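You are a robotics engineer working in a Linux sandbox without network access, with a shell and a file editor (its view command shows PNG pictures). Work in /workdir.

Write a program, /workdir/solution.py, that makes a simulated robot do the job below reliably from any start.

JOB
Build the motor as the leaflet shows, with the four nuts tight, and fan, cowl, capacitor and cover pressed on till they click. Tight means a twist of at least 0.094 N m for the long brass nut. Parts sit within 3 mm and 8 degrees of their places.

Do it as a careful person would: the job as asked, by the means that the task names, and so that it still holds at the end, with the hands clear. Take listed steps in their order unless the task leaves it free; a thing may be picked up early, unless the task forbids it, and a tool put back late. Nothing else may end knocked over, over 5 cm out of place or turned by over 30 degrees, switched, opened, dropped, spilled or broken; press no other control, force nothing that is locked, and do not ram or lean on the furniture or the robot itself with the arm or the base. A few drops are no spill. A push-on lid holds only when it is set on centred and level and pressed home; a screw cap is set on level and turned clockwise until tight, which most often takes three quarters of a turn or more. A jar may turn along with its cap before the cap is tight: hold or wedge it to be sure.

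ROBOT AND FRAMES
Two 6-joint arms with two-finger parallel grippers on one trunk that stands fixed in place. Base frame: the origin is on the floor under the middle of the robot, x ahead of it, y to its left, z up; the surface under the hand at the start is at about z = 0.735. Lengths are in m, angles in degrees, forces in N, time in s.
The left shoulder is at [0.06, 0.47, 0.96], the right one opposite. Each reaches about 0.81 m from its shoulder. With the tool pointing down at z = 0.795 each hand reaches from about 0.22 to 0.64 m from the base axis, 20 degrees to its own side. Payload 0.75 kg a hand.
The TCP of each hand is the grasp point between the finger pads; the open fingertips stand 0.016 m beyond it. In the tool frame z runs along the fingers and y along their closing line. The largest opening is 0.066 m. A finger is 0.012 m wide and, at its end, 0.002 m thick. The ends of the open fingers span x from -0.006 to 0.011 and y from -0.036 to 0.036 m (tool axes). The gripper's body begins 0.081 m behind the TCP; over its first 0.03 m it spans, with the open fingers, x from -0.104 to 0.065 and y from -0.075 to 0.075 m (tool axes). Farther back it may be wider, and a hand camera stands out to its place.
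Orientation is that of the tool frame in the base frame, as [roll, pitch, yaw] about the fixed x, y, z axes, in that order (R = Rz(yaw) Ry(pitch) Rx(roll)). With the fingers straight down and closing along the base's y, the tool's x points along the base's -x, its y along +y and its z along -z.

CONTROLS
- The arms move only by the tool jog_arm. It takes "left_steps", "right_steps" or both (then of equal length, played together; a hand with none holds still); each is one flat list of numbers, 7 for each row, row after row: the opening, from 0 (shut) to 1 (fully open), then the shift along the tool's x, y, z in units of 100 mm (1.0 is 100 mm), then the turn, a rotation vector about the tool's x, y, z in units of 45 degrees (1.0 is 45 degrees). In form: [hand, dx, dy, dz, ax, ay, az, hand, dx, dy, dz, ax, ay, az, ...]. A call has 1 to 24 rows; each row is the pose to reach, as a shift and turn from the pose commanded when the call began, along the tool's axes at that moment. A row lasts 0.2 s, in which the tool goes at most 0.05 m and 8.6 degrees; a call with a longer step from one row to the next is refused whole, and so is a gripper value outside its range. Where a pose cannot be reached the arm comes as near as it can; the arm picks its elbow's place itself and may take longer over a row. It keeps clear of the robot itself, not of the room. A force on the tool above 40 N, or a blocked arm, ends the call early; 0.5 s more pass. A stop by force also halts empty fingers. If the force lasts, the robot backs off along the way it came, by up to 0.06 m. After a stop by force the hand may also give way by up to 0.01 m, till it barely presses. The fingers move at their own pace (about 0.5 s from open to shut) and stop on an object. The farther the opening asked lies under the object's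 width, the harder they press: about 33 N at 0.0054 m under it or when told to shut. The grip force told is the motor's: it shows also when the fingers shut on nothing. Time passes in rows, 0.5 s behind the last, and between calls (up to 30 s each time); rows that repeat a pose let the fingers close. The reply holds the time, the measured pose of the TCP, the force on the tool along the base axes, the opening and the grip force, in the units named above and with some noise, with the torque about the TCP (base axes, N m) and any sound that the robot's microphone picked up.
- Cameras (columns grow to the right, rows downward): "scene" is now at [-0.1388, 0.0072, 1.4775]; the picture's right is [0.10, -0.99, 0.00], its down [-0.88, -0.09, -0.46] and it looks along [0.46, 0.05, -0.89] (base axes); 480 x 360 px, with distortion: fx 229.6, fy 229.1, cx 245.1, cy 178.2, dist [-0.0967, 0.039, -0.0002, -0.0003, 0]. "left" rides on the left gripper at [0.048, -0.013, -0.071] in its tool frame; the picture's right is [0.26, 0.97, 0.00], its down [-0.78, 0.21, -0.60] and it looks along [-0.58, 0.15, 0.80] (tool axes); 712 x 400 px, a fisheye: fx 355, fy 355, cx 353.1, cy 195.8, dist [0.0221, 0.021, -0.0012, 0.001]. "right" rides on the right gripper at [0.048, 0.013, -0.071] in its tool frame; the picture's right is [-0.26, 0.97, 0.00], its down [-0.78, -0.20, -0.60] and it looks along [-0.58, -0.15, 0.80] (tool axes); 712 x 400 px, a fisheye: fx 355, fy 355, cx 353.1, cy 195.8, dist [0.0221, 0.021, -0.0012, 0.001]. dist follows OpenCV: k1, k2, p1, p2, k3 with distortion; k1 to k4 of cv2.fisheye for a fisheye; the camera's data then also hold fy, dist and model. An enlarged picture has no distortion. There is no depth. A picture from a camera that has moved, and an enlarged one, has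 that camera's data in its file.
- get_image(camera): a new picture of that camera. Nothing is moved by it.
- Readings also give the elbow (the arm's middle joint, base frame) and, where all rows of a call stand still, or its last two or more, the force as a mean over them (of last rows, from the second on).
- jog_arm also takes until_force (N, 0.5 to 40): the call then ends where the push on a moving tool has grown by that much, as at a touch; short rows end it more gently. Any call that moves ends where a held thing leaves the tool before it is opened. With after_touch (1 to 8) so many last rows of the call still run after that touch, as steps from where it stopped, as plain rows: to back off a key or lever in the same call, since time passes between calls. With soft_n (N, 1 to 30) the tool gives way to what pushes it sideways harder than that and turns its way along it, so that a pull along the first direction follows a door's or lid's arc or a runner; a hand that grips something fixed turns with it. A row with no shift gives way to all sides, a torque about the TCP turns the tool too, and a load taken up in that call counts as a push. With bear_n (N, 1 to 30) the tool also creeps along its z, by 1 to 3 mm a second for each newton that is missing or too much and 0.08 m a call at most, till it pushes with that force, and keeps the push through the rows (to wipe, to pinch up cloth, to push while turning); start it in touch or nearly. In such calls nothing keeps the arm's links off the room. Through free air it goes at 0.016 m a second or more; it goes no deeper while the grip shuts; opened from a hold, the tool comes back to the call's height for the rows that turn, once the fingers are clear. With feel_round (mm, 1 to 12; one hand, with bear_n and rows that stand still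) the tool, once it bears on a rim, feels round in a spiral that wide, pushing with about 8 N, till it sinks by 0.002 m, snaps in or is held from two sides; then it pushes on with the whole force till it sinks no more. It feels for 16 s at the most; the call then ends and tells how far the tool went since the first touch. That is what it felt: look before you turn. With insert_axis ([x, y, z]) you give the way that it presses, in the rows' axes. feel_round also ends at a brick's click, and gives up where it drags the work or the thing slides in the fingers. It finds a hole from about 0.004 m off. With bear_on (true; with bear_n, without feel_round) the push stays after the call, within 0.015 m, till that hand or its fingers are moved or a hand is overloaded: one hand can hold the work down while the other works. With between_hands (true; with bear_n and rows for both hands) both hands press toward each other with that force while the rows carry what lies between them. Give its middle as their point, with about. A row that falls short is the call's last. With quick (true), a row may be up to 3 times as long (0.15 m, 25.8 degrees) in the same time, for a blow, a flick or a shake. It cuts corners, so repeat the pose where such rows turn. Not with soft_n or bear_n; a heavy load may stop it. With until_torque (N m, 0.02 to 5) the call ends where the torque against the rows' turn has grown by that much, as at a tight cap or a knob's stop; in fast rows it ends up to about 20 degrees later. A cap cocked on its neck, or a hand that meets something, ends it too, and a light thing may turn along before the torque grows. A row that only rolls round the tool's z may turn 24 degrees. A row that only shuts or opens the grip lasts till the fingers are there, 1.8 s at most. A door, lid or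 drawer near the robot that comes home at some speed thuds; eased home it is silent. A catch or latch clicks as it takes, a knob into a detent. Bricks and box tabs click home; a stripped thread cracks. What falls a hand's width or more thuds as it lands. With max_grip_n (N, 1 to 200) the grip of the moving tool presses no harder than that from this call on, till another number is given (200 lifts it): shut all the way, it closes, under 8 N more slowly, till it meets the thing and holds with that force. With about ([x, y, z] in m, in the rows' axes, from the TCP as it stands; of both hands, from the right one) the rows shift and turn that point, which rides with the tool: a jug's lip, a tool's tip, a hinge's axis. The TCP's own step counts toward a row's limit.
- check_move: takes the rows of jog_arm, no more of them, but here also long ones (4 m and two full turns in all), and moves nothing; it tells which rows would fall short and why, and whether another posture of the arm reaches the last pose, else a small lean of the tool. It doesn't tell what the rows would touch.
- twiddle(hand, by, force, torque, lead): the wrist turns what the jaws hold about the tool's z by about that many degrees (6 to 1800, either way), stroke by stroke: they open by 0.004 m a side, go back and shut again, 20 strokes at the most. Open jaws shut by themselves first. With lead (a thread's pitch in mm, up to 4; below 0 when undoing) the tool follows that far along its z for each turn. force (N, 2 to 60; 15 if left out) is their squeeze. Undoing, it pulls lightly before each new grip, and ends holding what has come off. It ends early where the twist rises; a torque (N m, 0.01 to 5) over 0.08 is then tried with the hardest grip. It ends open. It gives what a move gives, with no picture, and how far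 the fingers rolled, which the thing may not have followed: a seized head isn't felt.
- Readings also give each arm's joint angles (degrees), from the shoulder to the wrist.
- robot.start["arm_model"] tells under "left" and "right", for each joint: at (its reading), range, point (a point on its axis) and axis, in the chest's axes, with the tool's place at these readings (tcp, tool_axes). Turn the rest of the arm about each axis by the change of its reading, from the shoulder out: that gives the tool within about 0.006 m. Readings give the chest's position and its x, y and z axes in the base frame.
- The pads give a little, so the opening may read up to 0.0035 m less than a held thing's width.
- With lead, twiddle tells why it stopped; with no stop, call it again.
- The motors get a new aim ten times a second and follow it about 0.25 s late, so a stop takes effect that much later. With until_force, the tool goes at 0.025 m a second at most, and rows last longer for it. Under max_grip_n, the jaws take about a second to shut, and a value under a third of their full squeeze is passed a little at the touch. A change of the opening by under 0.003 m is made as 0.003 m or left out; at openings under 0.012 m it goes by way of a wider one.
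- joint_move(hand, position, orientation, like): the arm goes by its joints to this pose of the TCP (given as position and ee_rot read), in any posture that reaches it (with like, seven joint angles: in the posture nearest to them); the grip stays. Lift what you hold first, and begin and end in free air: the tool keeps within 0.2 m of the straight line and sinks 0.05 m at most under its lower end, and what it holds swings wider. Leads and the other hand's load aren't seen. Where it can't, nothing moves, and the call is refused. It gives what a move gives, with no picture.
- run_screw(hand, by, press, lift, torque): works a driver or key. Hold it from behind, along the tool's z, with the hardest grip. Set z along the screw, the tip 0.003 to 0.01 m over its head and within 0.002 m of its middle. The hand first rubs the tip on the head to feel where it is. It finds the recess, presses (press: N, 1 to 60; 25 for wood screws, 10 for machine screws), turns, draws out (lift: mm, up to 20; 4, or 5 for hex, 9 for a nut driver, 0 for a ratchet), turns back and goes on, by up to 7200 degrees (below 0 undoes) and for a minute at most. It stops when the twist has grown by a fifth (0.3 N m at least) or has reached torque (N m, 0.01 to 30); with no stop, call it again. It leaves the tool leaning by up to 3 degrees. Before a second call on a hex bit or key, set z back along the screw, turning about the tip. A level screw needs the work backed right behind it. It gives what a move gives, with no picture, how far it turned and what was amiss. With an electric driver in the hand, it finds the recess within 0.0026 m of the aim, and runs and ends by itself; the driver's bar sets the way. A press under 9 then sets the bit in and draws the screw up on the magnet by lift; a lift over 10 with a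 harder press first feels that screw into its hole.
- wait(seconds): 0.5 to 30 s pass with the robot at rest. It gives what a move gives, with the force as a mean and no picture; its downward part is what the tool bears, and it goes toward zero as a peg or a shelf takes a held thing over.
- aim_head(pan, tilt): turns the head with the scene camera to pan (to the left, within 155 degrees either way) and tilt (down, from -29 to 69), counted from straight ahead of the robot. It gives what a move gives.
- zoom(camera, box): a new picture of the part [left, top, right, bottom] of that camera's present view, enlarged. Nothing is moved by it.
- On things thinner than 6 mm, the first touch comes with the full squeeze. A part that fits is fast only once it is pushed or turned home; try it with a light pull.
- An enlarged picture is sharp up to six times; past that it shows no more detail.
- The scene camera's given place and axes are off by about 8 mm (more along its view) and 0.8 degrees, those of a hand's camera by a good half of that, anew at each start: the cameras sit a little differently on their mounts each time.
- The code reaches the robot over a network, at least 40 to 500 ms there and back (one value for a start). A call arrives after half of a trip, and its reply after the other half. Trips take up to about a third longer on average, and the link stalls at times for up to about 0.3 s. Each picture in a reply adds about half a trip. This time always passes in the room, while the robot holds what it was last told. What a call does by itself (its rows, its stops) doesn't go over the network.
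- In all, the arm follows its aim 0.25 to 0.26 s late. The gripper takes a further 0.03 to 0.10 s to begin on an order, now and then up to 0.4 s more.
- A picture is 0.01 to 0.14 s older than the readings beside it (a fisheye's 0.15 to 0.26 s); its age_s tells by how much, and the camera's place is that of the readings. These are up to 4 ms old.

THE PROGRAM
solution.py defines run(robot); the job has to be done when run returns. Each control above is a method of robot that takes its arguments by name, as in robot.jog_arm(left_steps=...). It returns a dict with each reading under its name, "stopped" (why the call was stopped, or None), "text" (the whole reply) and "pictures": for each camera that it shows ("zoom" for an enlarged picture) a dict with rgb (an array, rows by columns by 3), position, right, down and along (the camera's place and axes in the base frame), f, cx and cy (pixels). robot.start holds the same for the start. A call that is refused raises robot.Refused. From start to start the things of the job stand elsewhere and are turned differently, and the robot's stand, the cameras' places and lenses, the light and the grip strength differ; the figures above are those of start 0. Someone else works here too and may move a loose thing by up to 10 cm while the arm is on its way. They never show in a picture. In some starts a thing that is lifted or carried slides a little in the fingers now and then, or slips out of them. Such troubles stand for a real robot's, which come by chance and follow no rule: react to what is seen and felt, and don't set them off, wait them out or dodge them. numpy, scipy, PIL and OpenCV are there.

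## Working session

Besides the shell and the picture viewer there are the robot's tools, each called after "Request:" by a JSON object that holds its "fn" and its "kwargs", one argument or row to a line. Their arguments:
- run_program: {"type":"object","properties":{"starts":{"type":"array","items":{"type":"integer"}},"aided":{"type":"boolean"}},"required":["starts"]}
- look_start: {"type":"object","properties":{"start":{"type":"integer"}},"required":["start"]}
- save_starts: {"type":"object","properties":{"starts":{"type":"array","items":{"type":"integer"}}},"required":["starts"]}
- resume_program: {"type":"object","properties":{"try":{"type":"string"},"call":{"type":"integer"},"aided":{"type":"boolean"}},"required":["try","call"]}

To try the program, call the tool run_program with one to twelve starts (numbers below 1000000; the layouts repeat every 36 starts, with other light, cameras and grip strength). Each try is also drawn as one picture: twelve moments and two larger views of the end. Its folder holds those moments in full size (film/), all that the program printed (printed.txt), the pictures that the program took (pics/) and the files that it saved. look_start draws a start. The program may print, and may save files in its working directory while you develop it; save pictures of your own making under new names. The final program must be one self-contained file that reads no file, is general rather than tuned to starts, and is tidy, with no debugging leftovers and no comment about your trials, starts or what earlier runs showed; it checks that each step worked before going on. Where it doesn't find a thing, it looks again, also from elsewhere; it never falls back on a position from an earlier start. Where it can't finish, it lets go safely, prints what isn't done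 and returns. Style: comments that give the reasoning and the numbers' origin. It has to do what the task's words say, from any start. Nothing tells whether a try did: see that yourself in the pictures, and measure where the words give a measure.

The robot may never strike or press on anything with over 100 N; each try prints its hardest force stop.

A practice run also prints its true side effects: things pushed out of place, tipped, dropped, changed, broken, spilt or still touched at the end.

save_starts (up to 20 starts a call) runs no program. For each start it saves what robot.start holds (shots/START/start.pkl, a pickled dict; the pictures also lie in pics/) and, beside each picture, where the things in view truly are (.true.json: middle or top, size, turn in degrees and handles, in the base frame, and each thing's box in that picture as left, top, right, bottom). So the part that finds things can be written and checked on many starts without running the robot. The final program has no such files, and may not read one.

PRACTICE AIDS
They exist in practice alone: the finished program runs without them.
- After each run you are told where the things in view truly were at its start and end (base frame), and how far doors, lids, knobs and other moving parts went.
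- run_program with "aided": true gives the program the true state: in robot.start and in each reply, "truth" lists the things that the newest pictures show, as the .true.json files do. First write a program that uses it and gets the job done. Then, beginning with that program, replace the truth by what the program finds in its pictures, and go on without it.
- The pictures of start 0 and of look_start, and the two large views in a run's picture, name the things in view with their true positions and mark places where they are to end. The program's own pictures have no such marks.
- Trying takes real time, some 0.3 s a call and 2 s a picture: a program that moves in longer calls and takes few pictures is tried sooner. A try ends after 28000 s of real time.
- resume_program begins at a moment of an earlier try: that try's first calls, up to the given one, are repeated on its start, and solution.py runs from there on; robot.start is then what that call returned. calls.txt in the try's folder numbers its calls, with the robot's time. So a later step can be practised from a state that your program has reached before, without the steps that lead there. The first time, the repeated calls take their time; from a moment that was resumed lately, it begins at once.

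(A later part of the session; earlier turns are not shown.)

```bash
cd /workdir; cat src/m1*.py src/m2*.py
```

```text
import copy
import itertools
import re

import cv2
import numpy as np
from scipy.spatial.transform import Rotation

MM = 0.001
DEG = np.pi / 180
UP = np.array([0.0, 0.0, 1.0])


# ---------------------------------------------------------------- poses

def rot_x(a):
    c, s = np.cos(a), np.sin(a)
    return np.array([[1, 0, 0], [0, c, -s], [0, s, c]])


def rot_y(a):
    c, s = np.cos(a), np.sin(a)
    return np.array([[c, 0, s], [0, 1, 0], [-s, 0, c]])


def rot_z(a):
    c, s = np.cos(a), np.sin(a)
    return np.array([[c, -s, 0], [s, c, 0], [0, 0, 1]])


def rot(vector):
    return cv2.Rodrigues(np.asarray(vector, float))[0]


def rot_vector(R):
    return Rotation.from_matrix(R).as_rotvec()


def unit(v):
    v = np.asarray(v, float)
    return v / np.maximum(np.linalg.norm(v, axis=-1, keepdims=True), 1e-12)


def wrap(angle, period=2 * np.pi):
    return (angle + period / 2) % period - period / 2


def pose(p=(0, 0, 0), R=None):
    T = np.eye(4)
    T[:3, 3] = p
    if R is not None:
        T[:3, :3] = R
    return T


def inverse(T):
    return pose(-T[:3, :3].T @ T[:3, 3], T[:3, :3].T)


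def apply(T, points):
    return np.asarray(points, float) @ T[:3, :3].T + T[:3, 3]


def shifted(T, by):
    return pose(T[:3, 3] + by, T[:3, :3])


def nudged(T, step):
    """T shifted by step[:3] and turned about its own origin by step[3:], both in the outer axes."""
    return pose(T[:3, 3] + step[:3], rot(step[3:]) @ T[:3, :3])


def difference(A, B):
    """The step that nudges B into A."""
    return np.r_[A[:3, 3] - B[:3, 3], rot_vector(A[:3, :3] @ B[:3, :3].T)]


def blend(A, B, share):
    return nudged(A, share * difference(B, A))


def tilt_of(T):
    return np.arccos(np.clip(T[2, 2], -1, 1))


def yaw_of(T):
    return np.arctan2(T[1, 0] - T[0, 1], T[0, 0] + T[1, 1])


def tool_axes(heading, lean, over=False):
    """The tool leaning from straight down toward `heading`, its closing line level.

    With `over` it is rolled by half a turn, so that the hand camera looks from above.
    """
    return rot_z(heading) @ rot_y(np.pi - lean) @ rot_z(np.pi * over)


# ---------------------------------------------------------------- the arm's kinematics
# Lengths as robot.start["arm_model"] gives them. The upper arm has a sideways offset, hence CRANK.

UPPER_ARM, FOREARM, WRIST_TO_TCP, CRANK = 0.30585, 0.300, 0.1997, 11.227 * DEG
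SHOULDER = {"left": np.array([0.06, 0.47, 0.96]), "right": np.array([0.06, -0.47, 0.96])}


def forward(side, q):
    upper, fore = q[1] + CRANK, q[1] + q[2]
    wrist = SHOULDER[side] + rot_z(q[0]) @ [UPPER_ARM * np.sin(upper) + FOREARM * np.sin(fore), 0,
                                            UPPER_ARM * np.cos(upper) + FOREARM * np.cos(fore)]
    R = rot_z(q[0]) @ rot_y(fore) @ rot_z(q[3]) @ rot_y(q[4]) @ rot_z(q[5])
    return pose(wrist + WRIST_TO_TCP * R[:, 2], R)


def joints_for(side, T):
    """The elbow-up joint angles for a tool pose, or None where the arm is too short."""
    w = T[:3, 3] - WRIST_TO_TCP * T[:3, 2] - SHOULDER[side]
    c = (w @ w - UPPER_ARM ** 2 - FOREARM ** 2) / (2 * UPPER_ARM * FOREARM)
    if abs(c) >= 1:
        return None
    bend, waist = np.arccos(c), np.arctan2(w[1], w[0])
    upper = np.arctan2(np.hypot(w[0], w[1]), w[2]) - np.arctan2(FOREARM * np.sin(bend), UPPER_ARM + FOREARM * c)
    M = (rot_z(waist) @ rot_y(upper + bend)).T @ T[:3, :3]
    return np.array([waist, upper - CRANK, bend + CRANK, np.arctan2(M[1, 2], M[0, 2]),
                     np.arccos(np.clip(M[2, 2], -1, 1)), np.arctan2(M[2, 1], -M[2, 0])])


def jacobian(side, q):
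    T = forward(side, q)
    return np.column_stack([difference(forward(side, q + d), T) / 1e-5 for d in 1e-5 * np.eye(6)])
# ---------------------------------------------------------------- models of solid things

class Shape:
    """A rigid thing: the edges that a camera sees on it, and the solids that hide edges and block hands.

    All sizes are given in mm. An edge with a radius is a rounded one or a cylinder's wall: it shows
    where the line of sight grazes it.
    """

    def __init__(self):
        self.edges = np.zeros((0, 7))  # point, tangent, signed radius
        self.tubes, self.hulls = [], []

    def edge(self, points, tangents, radius):
        for r in (radius, -radius) if radius else (0,):
            self.edges = np.vstack([self.edges, np.c_[points * MM, unit(tangents), np.full(len(points), r * MM)]])
        return self

    def line(self, a, b, count=10, radius=0):
        a, b = np.array(a, float), np.array(b, float)
        share = (np.arange(count)[:, None] + 0.75) / (count + 0.5)
        return self.edge(a + share * (b - a), np.tile(b - a, (count, 1)), radius)

    def loop(self, corners, count=10, radius=0):
        for a, b in zip(corners, np.roll(corners, 1, axis=0)):
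            self.line(a, b, count, radius)
        return self

    def ring(self, r, z, at=(0, 0), count=40, radius=0):
        a = (np.arange(count) + 0.3) * 2 * np.pi / count
        points = np.c_[at[0] + r * np.cos(a), at[1] + r * np.sin(a), np.full(count, z)]
        return self.edge(points, np.c_[-np.sin(a), np.cos(a), 0 * a], radius)

    def wall(self, r, low, high, at=(0, 0), count=10):
        return self.line((*at, low), (*at, high), count, r)

    def tube(self, inner, outer, low, high, at=(0, 0)):
        self.tubes.append(np.array([*at, inner, outer, low, high]) * MM)
        return self

    def prism(self, outline, low, high):
        """A convex solid on a counter-clockwise outline."""
        outline = np.array(outline, float)[:, :2] * MM
        along = np.roll(outline, -1, axis=0) - outline
        normal = unit(np.c_[along[:, 1], -along[:, 0]])
        self.hulls.append(np.vstack([np.c_[normal, 0 * normal[:, 0], (normal * outline).sum(1)],
                                     [0, 0, 1, high * MM], [0, 0, -1, -low * MM]]))
        return self

    def rounded_block(self, hx, hy, low, high, radius, at=(0, 0), count=16):
        for z in (low + radius, high - radius):
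            self.loop(rectangle(hx - radius, hy - radius, z, at), count, radius)
        self.prism(rectangle(hx - radius, hy - radius, 0, at), low, high)
        return self.prism(rectangle(hx, hy, 0, at), low + radius, high - radius)

    def add(self, other, T):
        """Take in another shape that stands upright at T."""
        R, p = T[:3, :3], T[:3, 3]
        self.edges = np.vstack([self.edges, np.c_[apply(T, other.edges[:, :3]), other.edges[:, 3:6] @ R.T, other.edges[:, 6]]])
        self.tubes += [np.r_[apply(T, [*tube[:2], 0])[:2], tube[2:4], tube[4:] + p[2]] for tube in other.tubes]
        self.hulls += [np.c_[hull[:, :3] @ R.T, hull[:, 3] + hull[:, :3] @ R.T @ p] for hull in other.hulls]
        return self

    def outline(self, eye):
        """The edges' points and tangents as seen from `eye`, both in the shape's own frame."""
        P, T, r = self.edges[:, :3], self.edges[:, 3:6], self.edges[:, 6:]
        out = eye - P
        out -= (out * T).sum(1, keepdims=True) * T
        far = np.maximum(np.linalg.norm(out, axis=1, keepdims=True), np.abs(r) + 1e-6)
        out /= far
        return P + r * r / far * out + r * np.sqrt(1 - (r / far) ** 2) * np.cross(T, out), T

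    def hides(self, P, eye, skin):
        """Which points lie behind the solids, each made thinner by `skin`."""
        D = eye - P
        D = np.where(np.abs(D) < 1e-9, 1e-9, D)
        flat = D[:, 0] ** 2 + D[:, 1] ** 2
        hidden = np.zeros(len(P), bool)
        for x, y, inner, outer, low, high in self.tubes:
            ox, oy = P[:, 0] - x, P[:, 1] - y
            mid = -(ox * D[:, 0] + oy * D[:, 1]) / flat
            miss = (ox * ox + oy * oy) / flat - mid * mid
            half = np.sqrt(np.maximum((outer - skin) ** 2 / flat - miss, 0))
            t0, t1 = (low + skin - P[:, 2]) / D[:, 2], (high - skin - P[:, 2]) / D[:, 2]
            enter = np.maximum(np.maximum(mid - half, np.minimum(t0, t1)), 0)
            leave = np.minimum(np.minimum(mid + half, np.maximum(t0, t1)), 1)
            bore = np.sqrt(np.maximum((inner + skin) ** 2 / flat - miss, 0)) * (inner > 0)
            hidden |= (enter < leave) & ~((mid - bore <= enter) & (leave <= mid + bore))
        for hull in self.hulls:
            speed = D @ hull[:, :3].T
            t = (hull[:, 3] - skin - P @ hull[:, :3].T) / np.where(np.abs(speed) < 1e-12, 1e-12, speed)
            enter = np.where(speed < 0, t, 0).max(1, initial=0)
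            hidden |= enter < np.where(speed >= 0, t, 1).min(1, initial=1)
        return hidden

    def distance(self, P, beyond=np.inf):
        """How far points lie outside the solids (a lower bound near the corners of prisms), up to `beyond`."""
        gap = np.full(len(P), beyond)
        if not len(P):
            return gap
        least, most = P.min(0), P.max(0)
        for x, y, inner, outer, low, high in self.tubes:
            if (least < np.array([x + outer, y + outer, high]) + beyond).all() and (most > np.array([x - outer, y - outer, low]) - beyond).all():
                r = np.hypot(P[:, 0] - x, P[:, 1] - y)
                dr = np.maximum(r - outer, inner - r) if inner else r - outer
                dz = np.maximum(low - P[:, 2], P[:, 2] - high)
                gap = np.minimum(gap, np.where((dr > 0) & (dz > 0), np.hypot(dr, dz), np.maximum(dr, dz)))
        for hull in self.hulls:
            if (np.minimum(hull[:, :3] * least, hull[:, :3] * most).sum(1) - hull[:, 3]).max() < beyond:
                gap = np.minimum(gap, (hull[:, :3] @ P.T - hull[:, 3:]).max(0))
        return gap


def rectangle(hx, hy, z, at=(0, 0)):
    return [(at[0] + sx * hx, at[1] + sy * hy, z) for sx, sy in ((1, 1), (-1, 1), (-1, -1), (1, -1))]


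# ---------------------------------------------------------------- pictures

class View:
    """A picture with its lens, the camera's pose as best known, and what is known to block the sight."""

    def __init__(self, picture, camera=None, blockers=()):
        self.rgb = picture["rgb"]
        self.focal = np.array([picture["f"], picture.get("fy", picture["f"])])
        self.centre = np.array([picture["cx"], picture["cy"]])
        self.model, self.dist = picture.get("model"), picture.get("dist")
        self.given = pose(picture["position"], Rotation.from_matrix(
            np.array([picture["right"], picture["down"], picture["along"]]).T).as_matrix())
        self.camera = self.given if camera is None else camera
        self.blockers = list(blockers)
        # The square root evens out the grain between dark and bright parts.
        self.tone = np.sqrt(self.rgb.astype(np.float32) + 4)
        self._smooth = {}

    def smooth(self, sigma):
        if sigma not in self._smooth:
            self._smooth[sigma] = cv2.GaussianBlur(self.tone, (0, 0), sigma)
        return self._smooth[sigma]

    def project(self, points):
        X = apply(inverse(self.camera), np.atleast_2d(points))
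        if self.model == "fisheye":
            r = np.maximum(np.hypot(X[:, 0], X[:, 1]), 1e-12)
            angle = np.arctan2(r, X[:, 2])
            xy = X[:, :2] * (angle * np.polyval([*self.dist[::-1], 1], angle ** 2) / r)[:, None]
        else:
            xy = X[:, :2] / np.maximum(X[:, 2:], 1e-4)
            if self.model:  # the head camera's tangential terms are under a tenth of a pixel
                xy = xy * np.polyval([self.dist[1], self.dist[0], 1], (xy ** 2).sum(1))[:, None]
        return xy * self.focal + self.centre

    def rays(self, pixels):
        xy = (np.atleast_2d(pixels) - self.centre) / self.focal
        seen = np.maximum(np.linalg.norm(xy, axis=1), 1e-12)
        r = seen
        if self.model:
            terms = [*self.dist[::-1], 1] if self.model == "fisheye" else [self.dist[1], self.dist[0], 1]
            for _ in range(8):
                r = seen / np.polyval(terms, r * r)
        angle = r if self.model == "fisheye" else np.arctan(r)
        return np.c_[xy * (np.sin(angle) / seen)[:, None], np.cos(angle)] @ self.camera[:3, :3].T

    def on_level(self, pixels, z):
        eye, rays = self.camera[:3, 3], self.rays(pixels)
        return eye + rays * ((z - eye[2]) / np.minimum(rays[:, 2], -1e-3))[:, None]

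    def pixels_per_metre(self, point):
        X = apply(inverse(self.camera), point)
        return self.focal[0] / (np.linalg.norm(X) if self.model == "fisheye" else max(X[2], 0.02))

    def contains(self, pixels, margin=3):
        height, width = self.rgb.shape[:2]
        return ((pixels >= margin) & (pixels <= [width - 1 - margin, height - 1 - margin])).all(-1)

    def blocked(self, points, skin=-1.0 * MM):
        hidden = np.zeros(len(points), bool)
        for shape, T in self.blockers:
            back = inverse(T)
            hidden |= shape.hides(apply(back, points), apply(back, self.camera[:3, 3]), skin)
        return hidden

    def outline(self, shape, T):
        """The visible edge points of a shape at T: in space, in the picture, and the normals there."""
        eye = apply(inverse(T), self.camera[:3, 3])
        P, tangent = shape.outline(eye)
        seen = ~shape.hides(P, eye, 0.1 * MM)
        P, tangent = apply(T, P[seen]), tangent[seen] @ T[:3, :3].T
        uv = self.project(P)
        seen = self.contains(uv) & ~self.blocked(P)
        P, uv = P[seen], uv[seen]
        along = unit(self.project(P + 1e-4 * tangent[seen]) - uv)
        return P, uv, np.c_[along[:, 1], -along[:, 0]]

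    def edges_near(self, uv, normal, reach):
        """For each point, the offset along its normal (pixels) and the strength of the likeliest edge."""
        steps = np.arange(-reach - 1.5, reach + 1.6, 0.5)
        across = np.c_[-normal[:, 1], normal[:, 0]]
        profile = sum(sample(self.smooth(0.9), (uv + k * across)[:, None] + steps[:, None] * normal[:, None])
                      for k in (-1.5, 0, 1.5)) / 3
        slope, steps = np.linalg.norm(profile[:, 2:] - profile[:, :-2], axis=2), steps[1:-1]
        middle = slope[:, 1:-1]
        merit = np.where((middle >= slope[:, :-2]) & (middle > slope[:, 2:]),
                         np.sqrt(middle) * np.exp(-(steps[1:-1] / reach) ** 2), 0)
        i, j = np.arange(len(uv)), merit.argmax(1) + 1
        a, b, c = slope[i, j - 1], slope[i, j], slope[i, j + 1]
        offset = steps[j] + 0.25 * np.clip((a - c) / np.minimum(a - 2 * b + c, -1e-6), -1, 1)
        return offset, b * (merit.max(1) > 0)

    def edge_fit(self, uv, normal, sigma):
        """0 to 1 for each point: is there an edge that runs the expected way?"""
        key = ("slopes", sigma)
        if key not in self._smooth:
            gx, gy = (cv2.Sobel(self.smooth(sigma), cv2.CV_32F, k, 1 - k, scale=sigma / 8) for k in (1, 0))
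            xx, xy, yy = (gx * gx).sum(2), (gx * gy).sum(2), (gy * gy).sum(2)
            # Doubled angle, as light-to-dark and dark-to-light count alike; 0.2 is a faint but real edge.
            self._smooth[key] = np.dstack([xx - yy, 2 * xy]) / (xx + yy + 0.2 ** 2)[..., None]
        doubled = np.stack([normal[..., 0] ** 2 - normal[..., 1] ** 2, 2 * normal[..., 0] * normal[..., 1]], -1)
        agree = (sample(self._smooth[key], uv, cv2.BORDER_CONSTANT) * doubled).sum(-1)
        return np.maximum(agree, 0) ** 2


def sample(image, pixels, border=cv2.BORDER_REPLICATE):
    """Bilinear samples at an array of pixel positions of two or three dimensions."""
    grid = np.asarray(pixels, np.float32)
    out = cv2.remap(image, grid if grid.ndim == 3 else grid[None], None, cv2.INTER_LINEAR, borderMode=border)
    return out if grid.ndim == 3 else out[0]


# ---------------------------------------------------------------- fitting models to pictures

def seek(view, shape, guesses, radius, grain, level=True):
    """Slide each guessed pose over the picture, `radius` metres at most; return the best pose and its score.

    The pose found keeps its height if `level`, else its distance from the camera.
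    """
    best = (guesses[0], 0.0)
    for T in guesses:
        P, uv, normal = view.outline(shape, T)
        if len(P) < 12:
            continue
        keep = slice(None, None, 1 + len(P) // 250)
        middle = P.mean(0)
        scale = view.pixels_per_metre(middle)
        step = float(np.clip(round(grain * scale), 1, 6))
        ticks = np.arange(-int(radius * scale / step), int(radius * scale / step) + 1) * step
        shifts = np.array([s for s in itertools.product(ticks, ticks) if np.hypot(*s) <= radius * scale])
        scores = np.concatenate([view.edge_fit(uv[keep] + part[:, None], normal[keep], step).mean(1)
                                 for part in np.array_split(shifts, 1 + len(shifts) // 4000)])
        if scores.max() > best[1]:
            pixel, eye = view.project(middle) + shifts[scores.argmax()], view.camera[:3, 3]
            there = (view.on_level(pixel, middle[2]) if level
                     else eye + view.rays(pixel) * np.linalg.norm(middle - eye))[0]
            best = (shifted(T, there - middle), scores.max())
    return best


def fit(items, T, spread, reaches, prior=None):
    """Refine a pose on the edges of (view, shape) pairs.

    `spread` gives the standard deviations of shift and turn about `prior` (or T); `reaches` how far
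    (metres) edges are sought in each round. Returns the pose and the share of edge points that agree.
    """
    prior = T if prior is None else prior
    stiff = np.diag(1 / np.square(spread))
    agree = 0.0
    for reach in reaches:
        rows, misses, trust, slack = [], [], [], []
        for view, shape in items:
            P, uv, normal = view.outline(shape, T)
            if len(P) < 6:
                continue
            scale = view.pixels_per_metre(P.mean(0))
            offset, strength = view.edges_near(uv, normal, max(reach * scale, 2.0))
            pull = np.column_stack([((view.project(P + d) - uv) * normal).sum(1) / 1e-4 for d in 1e-4 * np.eye(3)])
            rows.append(np.c_[pull, np.cross(P - T[:3, 3], pull)] / scale)
            misses.append(offset / scale)
            trust.append(np.clip((strength - 0.1) / 0.4, 0, 1))
            slack.append(np.full(len(P), max(reach / 3, 0.6 / scale)))
        if not rows:
            return T, 0.0
        J, miss, trust, slack = (np.concatenate(x) for x in (rows, misses, trust, slack))
        step = np.zeros(6)
        for _ in range(4):
            weight = trust / (1 + ((miss - J @ step) / slack) ** 2) ** 2
            # Neighbouring points share the model's errors: all together count as 40 points good to 0.15 mm.
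            weight = weight * min(1, 40 / max(weight.sum(), 1e-9)) / np.maximum(0.15 * MM, slack / 3) ** 2
            step = np.linalg.solve(J.T * weight @ J + stiff, J.T @ (weight * miss) - stiff @ difference(T, prior))
        T = nudged(T, step)
        agree = np.mean((np.abs(miss - J @ step) < 1.5 * slack) & (trust > 0.2))
    return T, agree
```

```bash
cd /workdir; cat src/m3*.py
```

```text
def fingers(width):
    """Both fingers in the tool frame, `width` (m) apart. Only the three sharp outlines of each are edges."""
    shape, h = Shape(), width / MM / 2
    for s in (1, -1):
        shape.line((8.5, s * h, 16), (-1.25, s * h, 16), 10)
        shape.line((-1.25, s * h, 16), (-15.7, s * (h + 3.95), -24), 20)
        shape.line((8.5, s * (h + 2.1), 16), (14.5, s * (h + 15.2), -14), 20)
    return shape


def finger_solids(width):
    shape, h = Shape(), width / 2
    for s in (1, -1):
        # Each face as a normal and a point on it: inner, outer, the two flanks, tip, root.
        faces = [((0, -s, -0.099), (0, s * h, 16 * MM)), ((0, s, 0.437), (0, s * (h + 2.1 * MM), 16 * MM)),
                 ((1, 0, 0.2), (8.5 * MM, 0, 16 * MM)), ((-1, 0, 0.361), (-1.25 * MM, 0, 16 * MM)),
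                 ((0, 0, 1), (0, 0, 16 * MM)), ((0, 0, -1), (0, 0, -60 * MM))]
        shape.hulls.append(np.array([[*unit(n), unit(n) @ p] for n, p in faces]))
    return shape


ROD, ROD_TOP, FLANGE_TOP, SEAT_TOP = 28.0, 131.9, 41.65, 51.2
CUP, CUP_TOP, BOX, BOX_TOP = (0, 72.0), 27.85, (0, -69.85), 34.0


def motor_base():
    shape = Shape().rounded_block(50, 95, 0, 8.1, 2.25, count=20).tube(0, 28, 0, 34)
    shape.loop(rectangle(36.85, 36.85, FLANGE_TOP), 14).loop(rectangle(36.85, 36.85, 34), 10)
    shape.prism(rectangle(36.85, 36.85, 0), 34, FLANGE_TOP)
    for x, y, _ in rectangle(ROD, ROD, 0):
        shape.wall(2.9, FLANGE_TOP + 2, ROD_TOP - 2, (x, y), 14).ring(2, ROD_TOP, (x, y), 10)
        shape.tube(0, 2.9, FLANGE_TOP, ROD_TOP - 1, (x, y))
    for x, y, _ in rectangle(40.05, 84.6, 0):  # bolt heads
        shape.ring(3.75, 11.05, (x, y), 10)
    shape.ring(25.4, 46.75).ring(23.6, 46.75).tube(23.6, 25.4, FLANGE_TOP, 46.75)  # spigot
    shape.ring(16.3, SEAT_TOP).ring(13.1, SEAT_TOP).tube(13.1, 16.3, FLANGE_TOP, SEAT_TOP).ring(6.5, 41.75, count=20)
    shape.ring(15.85, CUP_TOP, CUP, 24).ring(13.8, CUP_TOP, CUP, 24).wall(15.85, 8.1, CUP_TOP, CUP, 5)
    shape.tube(13.8, 15.85, 8.1, CUP_TOP, CUP)
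    shape.loop(rectangle(23.6, 17.55, BOX_TOP - 1.4, BOX), 10, 1.4)
    return shape.prism(rectangle(25, 18.95, 0, BOX), 8.1, BOX_TOP - 1.4)


BASE = motor_base()


def hexagon(z):
    return [(7.45 * np.cos(a), 7.45 * np.sin(a), z) for a in np.radians(np.arange(0, 360, 60))]


def nut_shape():
    shape = Shape().prism(hexagon(0), 0, 18)
    for z in (0, 18):
        shape.loop(hexagon(z), 5).ring(3.35, z, count=18)
    for a, b in zip(hexagon(0), hexagon(18)):
        shape.line(a, b, 7)
    return shape


def rotor_shape():
    shape = Shape().ring(3.75, 127, count=20).ring(5, 125.8, count=20).wall(5, 88, 125, count=20).wall(5, 2, 32, count=12)
    shape.ring(6.9, 85.6, count=20).ring(8.4, 82, count=20).ring(14.25, 81.8).ring(14.4, 38.7).wall(15.4, 44, 77, count=16)
    return shape.tube(0, 5, 1, 125.8).tube(0, 14.25, 38.7, 81.8).tube(0, 15.4, 43.3, 77.3)


def shield_shape():
    shape = Shape().ring(5.9, 24, count=24).ring(25.6, 24).ring(26.6, 23.1).ring(29.9, 16).ring(29.9, 10.3)
    shape.wall(26.6, 16, 23, count=3).tube(5.9, 26.6, 3, 23.1).tube(5.9, 29.9, 10.3, 16).tube(5.9, 16.3, 0, 24)
    for x, y, _ in rectangle(ROD, ROD, 0):
        shape.ring(8, 16, (x, y), 20).ring(3.55, 16, (x, y), 14).ring(8, 10.3, (x, y), 20).tube(3.55, 8, 10.3, 16, (x, y))
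    return shape


def fan_shape():
    shape = Shape().ring(25, 1.5, count=60).ring(9, 13.1, count=30).ring(8.05, 14.1, count=30).tube(0, 25, 0, 1.5).tube(0, 9, 0, 13.1)
    for R in (rot_z(blade * 40 * DEG) for blade in range(9)):
        for side in (0.9, -0.9):
            shape.line(R @ [10, side, 12.4], R @ [24.8, side, 12.4], 5)
        shape.line(R @ [24.8, 0, 2], R @ [24.8, 0, 12.4], 3).prism(np.array(rectangle(7.9, 0.9, 0, (16.9, 0))) @ R.T, 0, 12.4)
    return shape


def cowl_shape():
    shape = Shape().ring(30, 0, count=60).wall(30, 0, 33, count=14).tube(27, 30, 0, 33).tube(0, 30, 31, 33)
    for r in (30, 27, 23.3, 21, 17.8, 15.5, 12.3, 10.1, 6.9):  # the grille
        shape.ring(r, 32.95, count=int(1.5 * r))
    return shape


def spring_shape():
    """A thin ring with three waves."""
    shape, a = Shape().tube(8.6, 12.7, 0.5, 1.5), np.arange(60) * 6 * DEG
    for r, wave in ((12.68, 0.47), (8.58, 0.40)):
        shape.edge(np.c_[r * np.cos(a), r * np.sin(a), 1 + wave * np.cos(3 * a)],
                    np.c_[-r * np.sin(a), r * np.cos(a), -3 * wave * np.sin(3 * a)], 0)
    return shape


# Colours as the logarithms of red and of blue over green, less those of the tray's wood (which takes out a
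# camera's colour cast); then a tolerance, and the least share of a part's picture that has the colour.
GREY, TEAL, BLACK = (-0.135, 0.265, 0.05, 0.14), (-0.64, 0.19, 0.15, 0.2), (-0.16, 0.33, 0.08, 0.4)
BRASS, GOLD, ORANGE = (0.22, -0.66, 0.2, 0.2), (0.05, -0.35, 0.1, 0.15), (0.5, -0.5, 0.15, 0.2)
BLUE_BAND = (-0.37, 0.82, 0.17, 0.04)


class Kind:
    """A kind of part, its frame at the middle of its foot.

    `fold`: its symmetry about z (0 if round). `grip`: the height of the fingertips when they hold it; if it is
    `flat`, that of their lower corners. `holds`: the ways to take it, each as the hand's heading (degrees, None
    for any), the width between the pads and how far ahead of the axis they touch. `squeeze`: the grip force.
    `weight`: in N, where it matters. `lies`: it can rest on its side.
    """

    def __init__(self, name, shape, colour, radius, height, grip, holds, fold=0, flat=False, squeeze=200, weight=0.0, lies=False):
        self.name, self.shape, self.colour, self.holds, self.fold = name, shape, colour, holds, fold
        self.flat, self.squeeze, self.weight, self.lies = flat, squeeze, weight, lies
        self.radius, self.height, self.grip = radius * MM, height * MM, grip * MM
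        self.middle, self.size = np.array([0, 0, self.height / 2]), np.hypot(self.radius, self.height / 2)
        round_ = np.arange(0, 360, 22.5) * DEG
        self.hull = np.vstack([shape.edges[shape.edges[:, 6] == 0, :3], shape.outline((0, 0, 1))[0]]
                              + [np.c_[x + r * np.cos(round_), y + r * np.sin(round_), np.full(16, z)]
                                 for x, y, _, r, low, high in shape.tubes for z in (low, high)])


SPRING = Kind("wave spring", spring_shape(), GOLD, 13, 2, -1.5, [(None, 25.4, 0)], fold=3, flat=True, squeeze=12)
BEARING = Kind("bearing", Shape().ring(12.75, 8, count=50).ring(11.05, 8, count=50).ring(7.07, 8).ring(5.85, 8, count=30)
               .ring(5.15, 7.25, count=30).ring(12.9, 0.6, count=50).wall(12.9, 1, 7.5, count=5).tube(5.15, 12.9, 0.6, 7.9),
               GREY, 13, 8, 4.8, [(None, 25.8, 0)], flat=True, squeeze=20)
STATOR = Kind("stator", Shape().ring(30, 72, count=70).ring(28, 72).ring(27, 71, count=60).ring(30, 0, count=70).ring(17.2, 56)
              .wall(30, 0, 72, count=24).tube(27, 30, 0, 71).tube(17.2, 27, 14, 56),
              TEAL, 30, 72, 62, [(None, 60, 0)], weight=4.3, lies=True)
ROTOR = Kind("rotor", rotor_shape(), GREY, 15.5, 127, 112, [(None, 10, 0)], weight=2.2, lies=True)
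SHIELD = Kind("top end shield", shield_shape(), GREY, 47.6, 24, 18.5, [(None, 53.2, 0)], fold=4, flat=True)
WASHER = Kind("washer", Shape().ring(7.35, 2).ring(3.55, 2, count=30).ring(7.5, 0.2).tube(3.55, 7.4, 0.2, 2),
              GREY, 7.5, 2, -1.5, [(None, 15, 0)], flat=True, squeeze=12)
NUT = Kind("nut", nut_shape(), BRASS, 7.5, 18, 11.5, [(0, 12.9, 0)], fold=6, lies=True)
SLINGER = Kind("slinger ring", Shape().ring(10, 5, count=50).ring(5.9, 5, count=30).ring(5.05, 4.3, count=30).ring(10, 0.1, count=50)
               .wall(10, 0, 5, count=3).tube(5.05, 10, 0.1, 5), ORANGE, 10, 5, 1.5, [(None, 20, 0)], flat=True, squeeze=12)
# Of nine blades none are opposite, so the fan is taken by one of them.
FAN = Kind("fan", fan_shape(), GREY, 25, 14, 4.5, [(180, 1.8, -23.5)], fold=9, flat=True)
COWL = Kind("cowl", cowl_shape(), TEAL, 30, 33, 24, [(None, 60, 0)], squeeze=20, lies=True)
CAPACITOR = Kind("capacitor", Shape().ring(10.95, 52.3).ring(12.5, 50.9).ring(12.5, 40).ring(12.5, 30.1).ring(12.5, 1.5)
                 .wall(12.5, 2, 50, count=20).tube(0, 12.5, 1.5, 50.9),
                 BLUE_BAND, 12.5, 52.3, 40, [(None, 25, 0)], squeeze=20, lies=True)
COVER = Kind("cover", Shape().rounded_block(24.9, 18.9, 6.4, 16.4, 1.2, count=14).loop(rectangle(21.3, 15.3, 0.3), 8)
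             .prism(rectangle(21.3, 15.3, 0), 0.3, 6.4), BLACK, 31, 16.4, 9.5, [(0, 37.8, 0), (90, 49.8, 0)], fold=2, flat=True, squeeze=20)
KIT = {STATOR: 1, COWL: 1, COVER: 1, SHIELD: 1, FAN: 1, ROTOR: 1, CAPACITOR: 1, NUT: 4, BEARING: 2, SLINGER: 1, SPRING: 1, WASHER: 4}


class Part:
    def __init__(self, kind, T):
        self.kind, self.pose, self.fitted = kind, T, False

    @property
    def middle(self):
        return apply(self.pose, self.kind.middle)


# The kit's tray, 12 mm thick, with its holders at fixed places about the motor (mm).
TRAY, TABLE, TABLE_FRONT = ((-175, -440), (155, 440)), -12 * MM, -230 * MM
NESTS = [(SPRING, (-125, 160, 8)), (BEARING, (-125, 220, 6)), (BEARING, (-125, 280, 6)), (SLINGER, (85, 280, 6))]
NESTS += [(WASHER, (-130, -150 - 48 * k, 8)) for k in range(4)]
ROTOR_STAND = (-26, 277)


def fixtures():
    shape = Shape().tube(5.4, 19, 0, 34.6, ROTOR_STAND)
    for kind, (x, y, z) in NESTS:
        if kind in (SPRING, WASHER):
            shape.prism(rectangle(kind.radius / MM + 6, 0.42 * kind.radius / MM, 0, (x, y)), 0, z)
        else:
            shape.tube(0, 6, 0, z, (x, y))
    for y in (435, -435):  # handles
        shape.prism(rectangle(72, 10, 0, (-10, y)), 0, 40)
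    return shape


FIXTURES = fixtures()
# The tray's solid ends a little under its top, so that it hides nothing that lies on it.
TRAY_SHAPE = Shape().loop(rectangle(165, 440, 0, (-10, 0)), 60).prism(rectangle(163, 438, 0, (-10, 0)), -12, -1.5)
```

```bash
cd /workdir; cat src/m4*.py
```

```text
# ---------------------------------------------------------------- the arms
# All poses from here on are in the bench frame: origin on the motor's axis at the tray's top, axes
# along the motor base's edges.

class Trouble(Exception):
    """A step did not go as planned."""


class Link:
    """The robot, with its latest readings."""

    def __init__(self, robot):
        self.robot, self.readings = robot, robot.start
        self.clicked = False  # a push fit has been heard to go home, and not to come apart since

    def call(self, control, **arguments):
        try:
            reply = getattr(self.robot, control)(**arguments)
        except self.robot.Refused as refusal:
            raise Trouble(f"{control} was refused: {refusal}") from refusal
        if "left_position" in reply:
            self.readings = reply
        heard = reply.get("heard", "")
        self.clicked = "pop" not in heard and (self.clicked or "snap" in heard or "click" in heard)
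        odd = {k: v for k, v in reply.items() if k not in self.robot.start and k != "truth" and not any(w in k for w in ("allow a turn", "it has an f", "mean force", "taken"))}  # DEV
        if odd: print("   !", control, odd)  # DEV
        return reply

    def picture(self, camera, box=None):
        if box is None:
            return self.call("get_image", camera=camera)["pictures"][camera]
        return self.call("zoom", camera=camera, box=[int(round(x)) for x in box])["pictures"]["zoom"]


class Geometry:
    """Where a hand truly is for given joint readings.

    The readings are off by a constant for each joint; besides, the arm's foot and the fingers sit a
    little beside their nominal places. These 18 numbers are fitted to views of the motor base.
    """

    SPREAD = np.r_[[3 * DEG] * 6, [15 * MM] * 3, 0.6 * DEG, 0.6 * DEG, 2 * DEG, [1 * MM] * 3, [0.4 * DEG] * 3]

    def __init__(self, side, stand):
        self.side, self.stand, self.fixes = side, stand, []
        self._set(np.zeros(18))

    def _set(self, numbers):
        self.numbers, shoulder = numbers, pose(SHOULDER[self.side])
        self.foot = self.stand @ nudged(shoulder, numbers[6:12]) @ inverse(shoulder)
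        self.tip = nudged(np.eye(4), numbers[12:])

    def tool(self, q):
        return self.foot @ forward(self.side, q + self.numbers[:6]) @ self.tip

    def joints(self, T):
        q = joints_for(self.side, inverse(self.foot) @ T @ inverse(self.tip))
        return None if q is None else q - self.numbers[:6]

    def add_fix(self, q, T):
        """Refit with one more observation: the tool was at T when the joints read q."""
        self.fixes.append((q, T))
        weight = np.ones(len(self.fixes))

        def misses(numbers):
            self._set(numbers)
            # A fix is good to about 0.2 mm and 0.06 degrees.
            return np.array([difference(self.tool(a), b) for a, b in self.fixes]) / np.repeat([0.2 * MM, 0.06 * DEG], 3)

        numbers = self.numbers
        for round_ in range(4):
            now = misses(numbers)
            if round_ > 1 and len(self.fixes) > 3:
                weight = 1 / (1 + (now ** 2).mean(1) / 4)
            J = np.stack([(misses(numbers + d) - now) / 1e-6 for d in 1e-6 * np.eye(18)], -1) * weight[:, None, None]
            J, now = J.reshape(-1, 18), (now * weight[:, None]).ravel()
            numbers = numbers - np.linalg.solve(J.T @ J + np.diag(self.SPREAD ** -2), J.T @ now + numbers / self.SPREAD ** 2)
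        self._set(numbers)


class Arm:
    """One arm, moved in terms of its joints, because that is where its friction acts."""

    # A joint stays put until its command is this far ahead (half the dead band, measured by reversing it).
    PLAY = np.array([0.30, 0.72, 0.42, 0.08, 0.09, 0.22]) * DEG
    STIFFNESS = np.array([43, 140, 170, 60, 70, 10])  # N m per radian
    FIRMNESS = np.array([43, 270, 230, 90, 100, 13])
    RANGE = np.array([[-174, -103, 14, -174, 0, -174], [174, 69.9, 177, 174, 125, 174]]) * DEG
    JAWS = 0.066

    def __init__(self, link, side):
        self.link, self.side, self.geometry = link, side, None
        self.aim, self.way, self.opening = self.q, np.zeros(6), 1.0
        self.in_step = False  # whether `aim` is exactly what the robot was last told
        self.offset = np.zeros(3)  # what the last fine approach had to add to its command
        self.lens = View(link.robot.start["pictures"][side])
        self.given_eye = inverse(self.read) @ self.lens.given
        self.eye = self.given_eye  # the camera's true pose in the tool frame
        self.load, self.held, self.gripped = None, None, 0.0  # the part in the fingers, its pose in the tool frame, its width

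    def reading(self, name):
        return self.link.readings[f"{self.side}_{name}"]

    @property
    def read(self):
        return pose(self.reading("position"), Rotation.from_euler("xyz", self.reading("ee_rot"), degrees=True).as_matrix())

    @property
    def q(self):
        return joints_for(self.side, self.read)

    @property
    def tool(self):
        return self.geometry.tool(self.q)

    @property
    def width(self):
        return self.reading("gripper_width")

    @property
    def borne(self):
        """The upward force on the tool."""
        return self.reading("contact_force")[2]

    def sag(self, q, weight=None):
        """The middle of each joint's dead band: how far gravity pulls it from its command (fitted to readings)."""
        weight = (self.load.kind.weight if self.load else 0) if weight is None else weight
        upper, fore = np.sin(q[1] + CRANK), np.sin(q[1] + q[2])
        J, R = jacobian(self.side, q), forward(self.side, q)[:3, :3]
        hand, housing = (-np.cross(J[3:].T, R[:, k])[:, 2] for k in (2, 0))
        own = (np.array([0, 0.97 * upper + 0.52 * fore, 0.62 * fore, 0, 0, 0])
               + hand * [0, 0.07, 0.13, 0.31, 0.35, 0] + housing * [0, 0, 0, -0.12, 0, 0.53])
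        return own * DEG - weight * J[2] / self.STIFFNESS

    def jump(self, q):
        """Go to joint angles by the robot's own move, after which the command is known exactly."""
        T = forward(self.side, q)
        self.link.call("joint_move", hand=self.side, position=T[:3, 3].tolist(), like=list(self.reading("joint angles")),
                       orientation=Rotation.from_matrix(T[:3, :3]).as_euler("xyz", degrees=True).tolist())
        self.aim, self.in_step = q, True

    def drive(self, aims, openings=None, **options):
        """Command the joints through `aims`, a row or more each."""
        path, jaws = [self.aim], [self.opening]
        for aim, opening in zip(np.clip(aims, *self.RANGE), openings or [self.opening] * len(aims)):
            step = difference(forward(self.side, aim), forward(self.side, path[-1]))
            parts = 1 + int(max(np.linalg.norm(step[:3]) / 0.046, np.linalg.norm(step[3:]) / (8.4 * DEG)))
            path += list(np.linspace(path[-1], aim, parts + 1)[1:])
            jaws += [opening] * parts
        while len(path) > 1:
            back = inverse(forward(self.side, path[0]))
            steps = [difference(back @ forward(self.side, aim), np.eye(4)) for aim in path[1:25]]
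            rows = [float(x) for opening, step in zip(jaws[1:], steps) for x in (opening, *step[:3] / 0.1, *step[3:] / (45 * DEG))]
            reply = self.link.call("jog_arm", **{self.side + "_steps": rows}, **options)
            stop = reply["stopped"]
            if not stop and "out of reach" in reply["text"]:
                self.in_step = False
                stop = "out of reach" if np.abs(self.q - path[len(steps)]).max() > 4 * DEG else None
            if stop:
                # The command is now the pose at the stop, from which the arm has sagged till friction held it.
                sag = self.sag(self.q)
                self.aim, self.way, self.in_step = self.q - sag + np.clip(sag, -self.PLAY, self.PLAY), np.zeros(6), False
                if "left the tool" not in stop:
                    raise Trouble(f"the {self.side} arm was stopped: {stop}")
                # This is also said of a part that only slid, or that settles after it was let go: the jaws will tell.
                row = min([int(number) for number in re.findall(r"row (\d+)", stop)] + [len(steps)])
                return self.drive(path[row:], jaws[row:], **options)
            path, jaws = path[len(steps):], jaws[len(steps):]
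            self.aim, self.opening = path[0], jaws[0]
            if self.load and self.width < 0.6 * self.gripped - 0.4 * MM:
                self.lose_load()

    def lose_load(self):
        part, self.load = self.load, None
        part.pose = pose((self.tool @ self.held)[:3, 3] * [1, 1, 0])
        raise Trouble(f"the {part.kind.name} has slipped out of the fingers")

    def aims_for(self, path, before=None):
        """Commands that lead each joint by its play in the direction that it is to go."""
        aims, before = [], self.q if before is None else before
        for q in path:
            self.way = np.where(np.abs(q - before) > 0.008 * DEG, np.sign(q - before), self.way)
            aims.append(q - self.sag(q) + self.PLAY * self.way)
            before = q
        return aims

    def follow(self, path, hold=0):
        """Move along a list of joint angles."""
        aims = self.aims_for(path)
        self.drive(aims + aims[-1:] * hold)

    def posture(self, T):
        """Joint angles for T; a pose just beyond the arm's reach is drawn in a little."""
        inward = unit(apply(self.geometry.foot, SHOULDER[self.side]) - apply(T, [0, 0, -WRIST_TO_TCP]))
        for nearer in np.arange(0, 13, 2) * MM:
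            q = self.geometry.joints(shifted(T, nearer * inward))
            if q is not None and q[2] > 19 * DEG:
                return q
        raise Trouble(f"out of the {self.side} arm's reach")

    def swing(self, q, hold=0):
        """Go to joint angles `q`, slowly at both ends, so that the arm neither flings its load nor overshoots."""
        start = self.q
        poses = [forward(self.side, a) for a in np.linspace(start, q, 6)]
        steps = np.array([difference(a, b) for a, b in zip(poses[1:], poses)])
        rows = 2 + int(1.3 * max(np.linalg.norm(steps[:, :3], axis=1).sum() / 0.046,
                                 np.linalg.norm(steps[:, 3:], axis=1).sum() / (8.2 * DEG)))
        self.follow([start + (q - start) * share for share in eased(rows)], hold)

    def glide(self, T, step=15 * MM, hold=0):
        """Go to T along a straight line, in rows of about `step` metres."""
        start = self.tool
        way = difference(T, start)
        rows = 1 + int(max(np.linalg.norm(way[:3]) / step, np.linalg.norm(way[3:]) / (5 * DEG)))
        self.follow([self.posture(blend(start, T, share)) for share in eased(rows)], hold)

    def run_along(self, T, way, stations):
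        """Pass through T shifted by each of `stations` (mm) along `way`; the first is where the hand is meant to be now."""
        path = [self.posture(shifted(T, self.offset + station * MM * way)) for station in stations]
        # A joint that hardly moves gets little lead, or it would be pulled along.
        self.way = np.tanh((path[-1] - path[0]) / abs(stations[-1] - stations[0]) / (0.006 * DEG))
        self.drive([q - self.sag(q) + self.PLAY * self.way for q in path[1:]])

    def close_in(self, T, point, way=UP, within=0.6 * MM, depth_counts=0.0):
        """Bring `point` (tool frame) to where it is with the tool at T, coming from the direction `way`.

        Small corrections from rest drown in the joints' friction. So the hand comes on a slight slant that keeps
        every big joint going one way, learns its offset on the first half, and starts over if it ends too far off.
        """
        target = apply(T, point)
        aside = np.cross(UP, unit((target - apply(self.geometry.foot, SHOULDER[self.side])) * [1, 1, 0]))
        across = unit(np.cross(aside, way))
        slants = [way + 0.11 * (aside * (1 if (apply(self.tool, point) - target) @ aside > 0 else -1) + k * across) for k in (0, 1, -1)]
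        end, starts = self.posture(T), [self.posture(shifted(T, 12 * MM * slant)) for slant in slants]
        slant = slants[np.argmax([min(2 * abs(q - end)[1], abs(q - end)[2], 0.9 * DEG) for q in starts])]
        self.offset = np.zeros(3)
        for attempt in range(4):
            self.glide(shifted(T, self.offset + 26 * MM * slant), 10 * MM)
            self.run_along(T, slant, (26, 22.5, 19.5, 17, 15, 14))
            first = apply(self.tool, point) - target - 14 * MM * slant
            if attempt == 0:
                self.offset -= 0.6 * first
            self.run_along(T, slant, (14, 11, 8.5, 6, 4, 2.3, 1, 0))
            miss = apply(self.tool, point) - target
            self.link.robot.note("close_in", first=first, miss=miss, axes=np.array([aside, across, way]), slant=slant, q=self.q, side=self.side, attempt=attempt, offset=self.offset.copy())  # DEV
            if miss @ way > 7 * MM:
                self.glide(shifted(T, 26 * MM * slant), 10 * MM)
                raise Trouble(f"something is in the {self.side} hand's way")
            if np.linalg.norm(miss - (1 - depth_counts) * (miss @ way) * way) < within * (1 + attempt / 3):
                return
            self.offset -= 0.5 * miss

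    def bear(self, point, force):
        """Command the joints so far past their angles that `point` (tool frame) presses down with `force` newtons."""
        q = self.q
        J, lever = jacobian(self.side, q), forward(self.side, q)[:3, :3] @ point
        torque = -force * (J[2] + np.cross(J[3:].T, lever)[:, 2])
        self.way = np.clip(torque / self.FIRMNESS / self.PLAY, -1, 1)
        aim = q - self.sag(q, 0) + torque / self.FIRMNESS + self.PLAY * self.way
        self.drive(list(np.linspace(self.aim, aim, 4)[1:]) + [aim])

    def set_jaws(self, width, **options):
        self.drive([self.aim], [float(np.clip(width / self.JAWS, 0, 1))], **options)

    def look(self, at=None, size=0.05):
        """A picture from the hand camera: all of it, or an enlarged square of `size` metres about a point."""
        box = None
        if at is not None:
            lens, (height, width) = self.lens, self.lens.rgb.shape[:2]
            lens.camera = self.tool @ self.eye
            half = float(np.clip(size * lens.pixels_per_metre(at) / 2, width / 12, height / 2 - 1))
            middle = np.clip(lens.project(at)[0], half, [width - half, height - half])
            box = [*(middle - half), *(middle + half)]
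        view = View(self.link.picture(self.side, box))
        view.q = joints_for(self.side, view.given @ inverse(self.given_eye))
        view.tool = self.geometry.tool(view.q)
        view.camera = view.tool @ self.eye
        view.blockers = [(finger_solids(self.width), view.tool)]
        return view

    def find_fingers(self):
        """Measure how the camera sits on the hand, from the fingers' outlines at two openings; returns whether they showed."""
        self.link.call("wait", seconds=0.5)
        items = []
        for width in (self.JAWS, 0.6 * self.JAWS):
            self.set_jaws(width)
            self.link.call("wait", seconds=0.5)
            view = View(self.link.picture(self.side, [180, 40, 530, 390]))
            view.camera = self.given_eye = inverse(self.read) @ view.given
            items.append((view, fingers(self.width)))
        self.set_jaws(self.JAWS)
        for view, _ in items:
            view.camera = self.given_eye
        guesses = [pose(self.given_eye[:3, 2] * depth * MM) for depth in range(-12, 13, 2)]
        T, _ = seek(*items[0], guesses, 12 * MM, 0.5 * MM, level=False)
        T, agree = fit(items, T, np.repeat([10 * MM, 0.4 * DEG], 3), np.array([2, 1.5, 1, 0.6, 0.4, 0.4]) * MM, np.eye(4))
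        self.eye = inverse(T) @ self.given_eye
        return agree > 0.7


def eased(rows):
    """Shares of a way for each of so many rows: a slow start and a slow end."""
    t = np.arange(1, rows + 1) / rows
    return t - 0.3 * np.sin(2 * np.pi * t) / (2 * np.pi) - 0.25 * np.sin(4 * np.pi * t) / (4 * np.pi)
```

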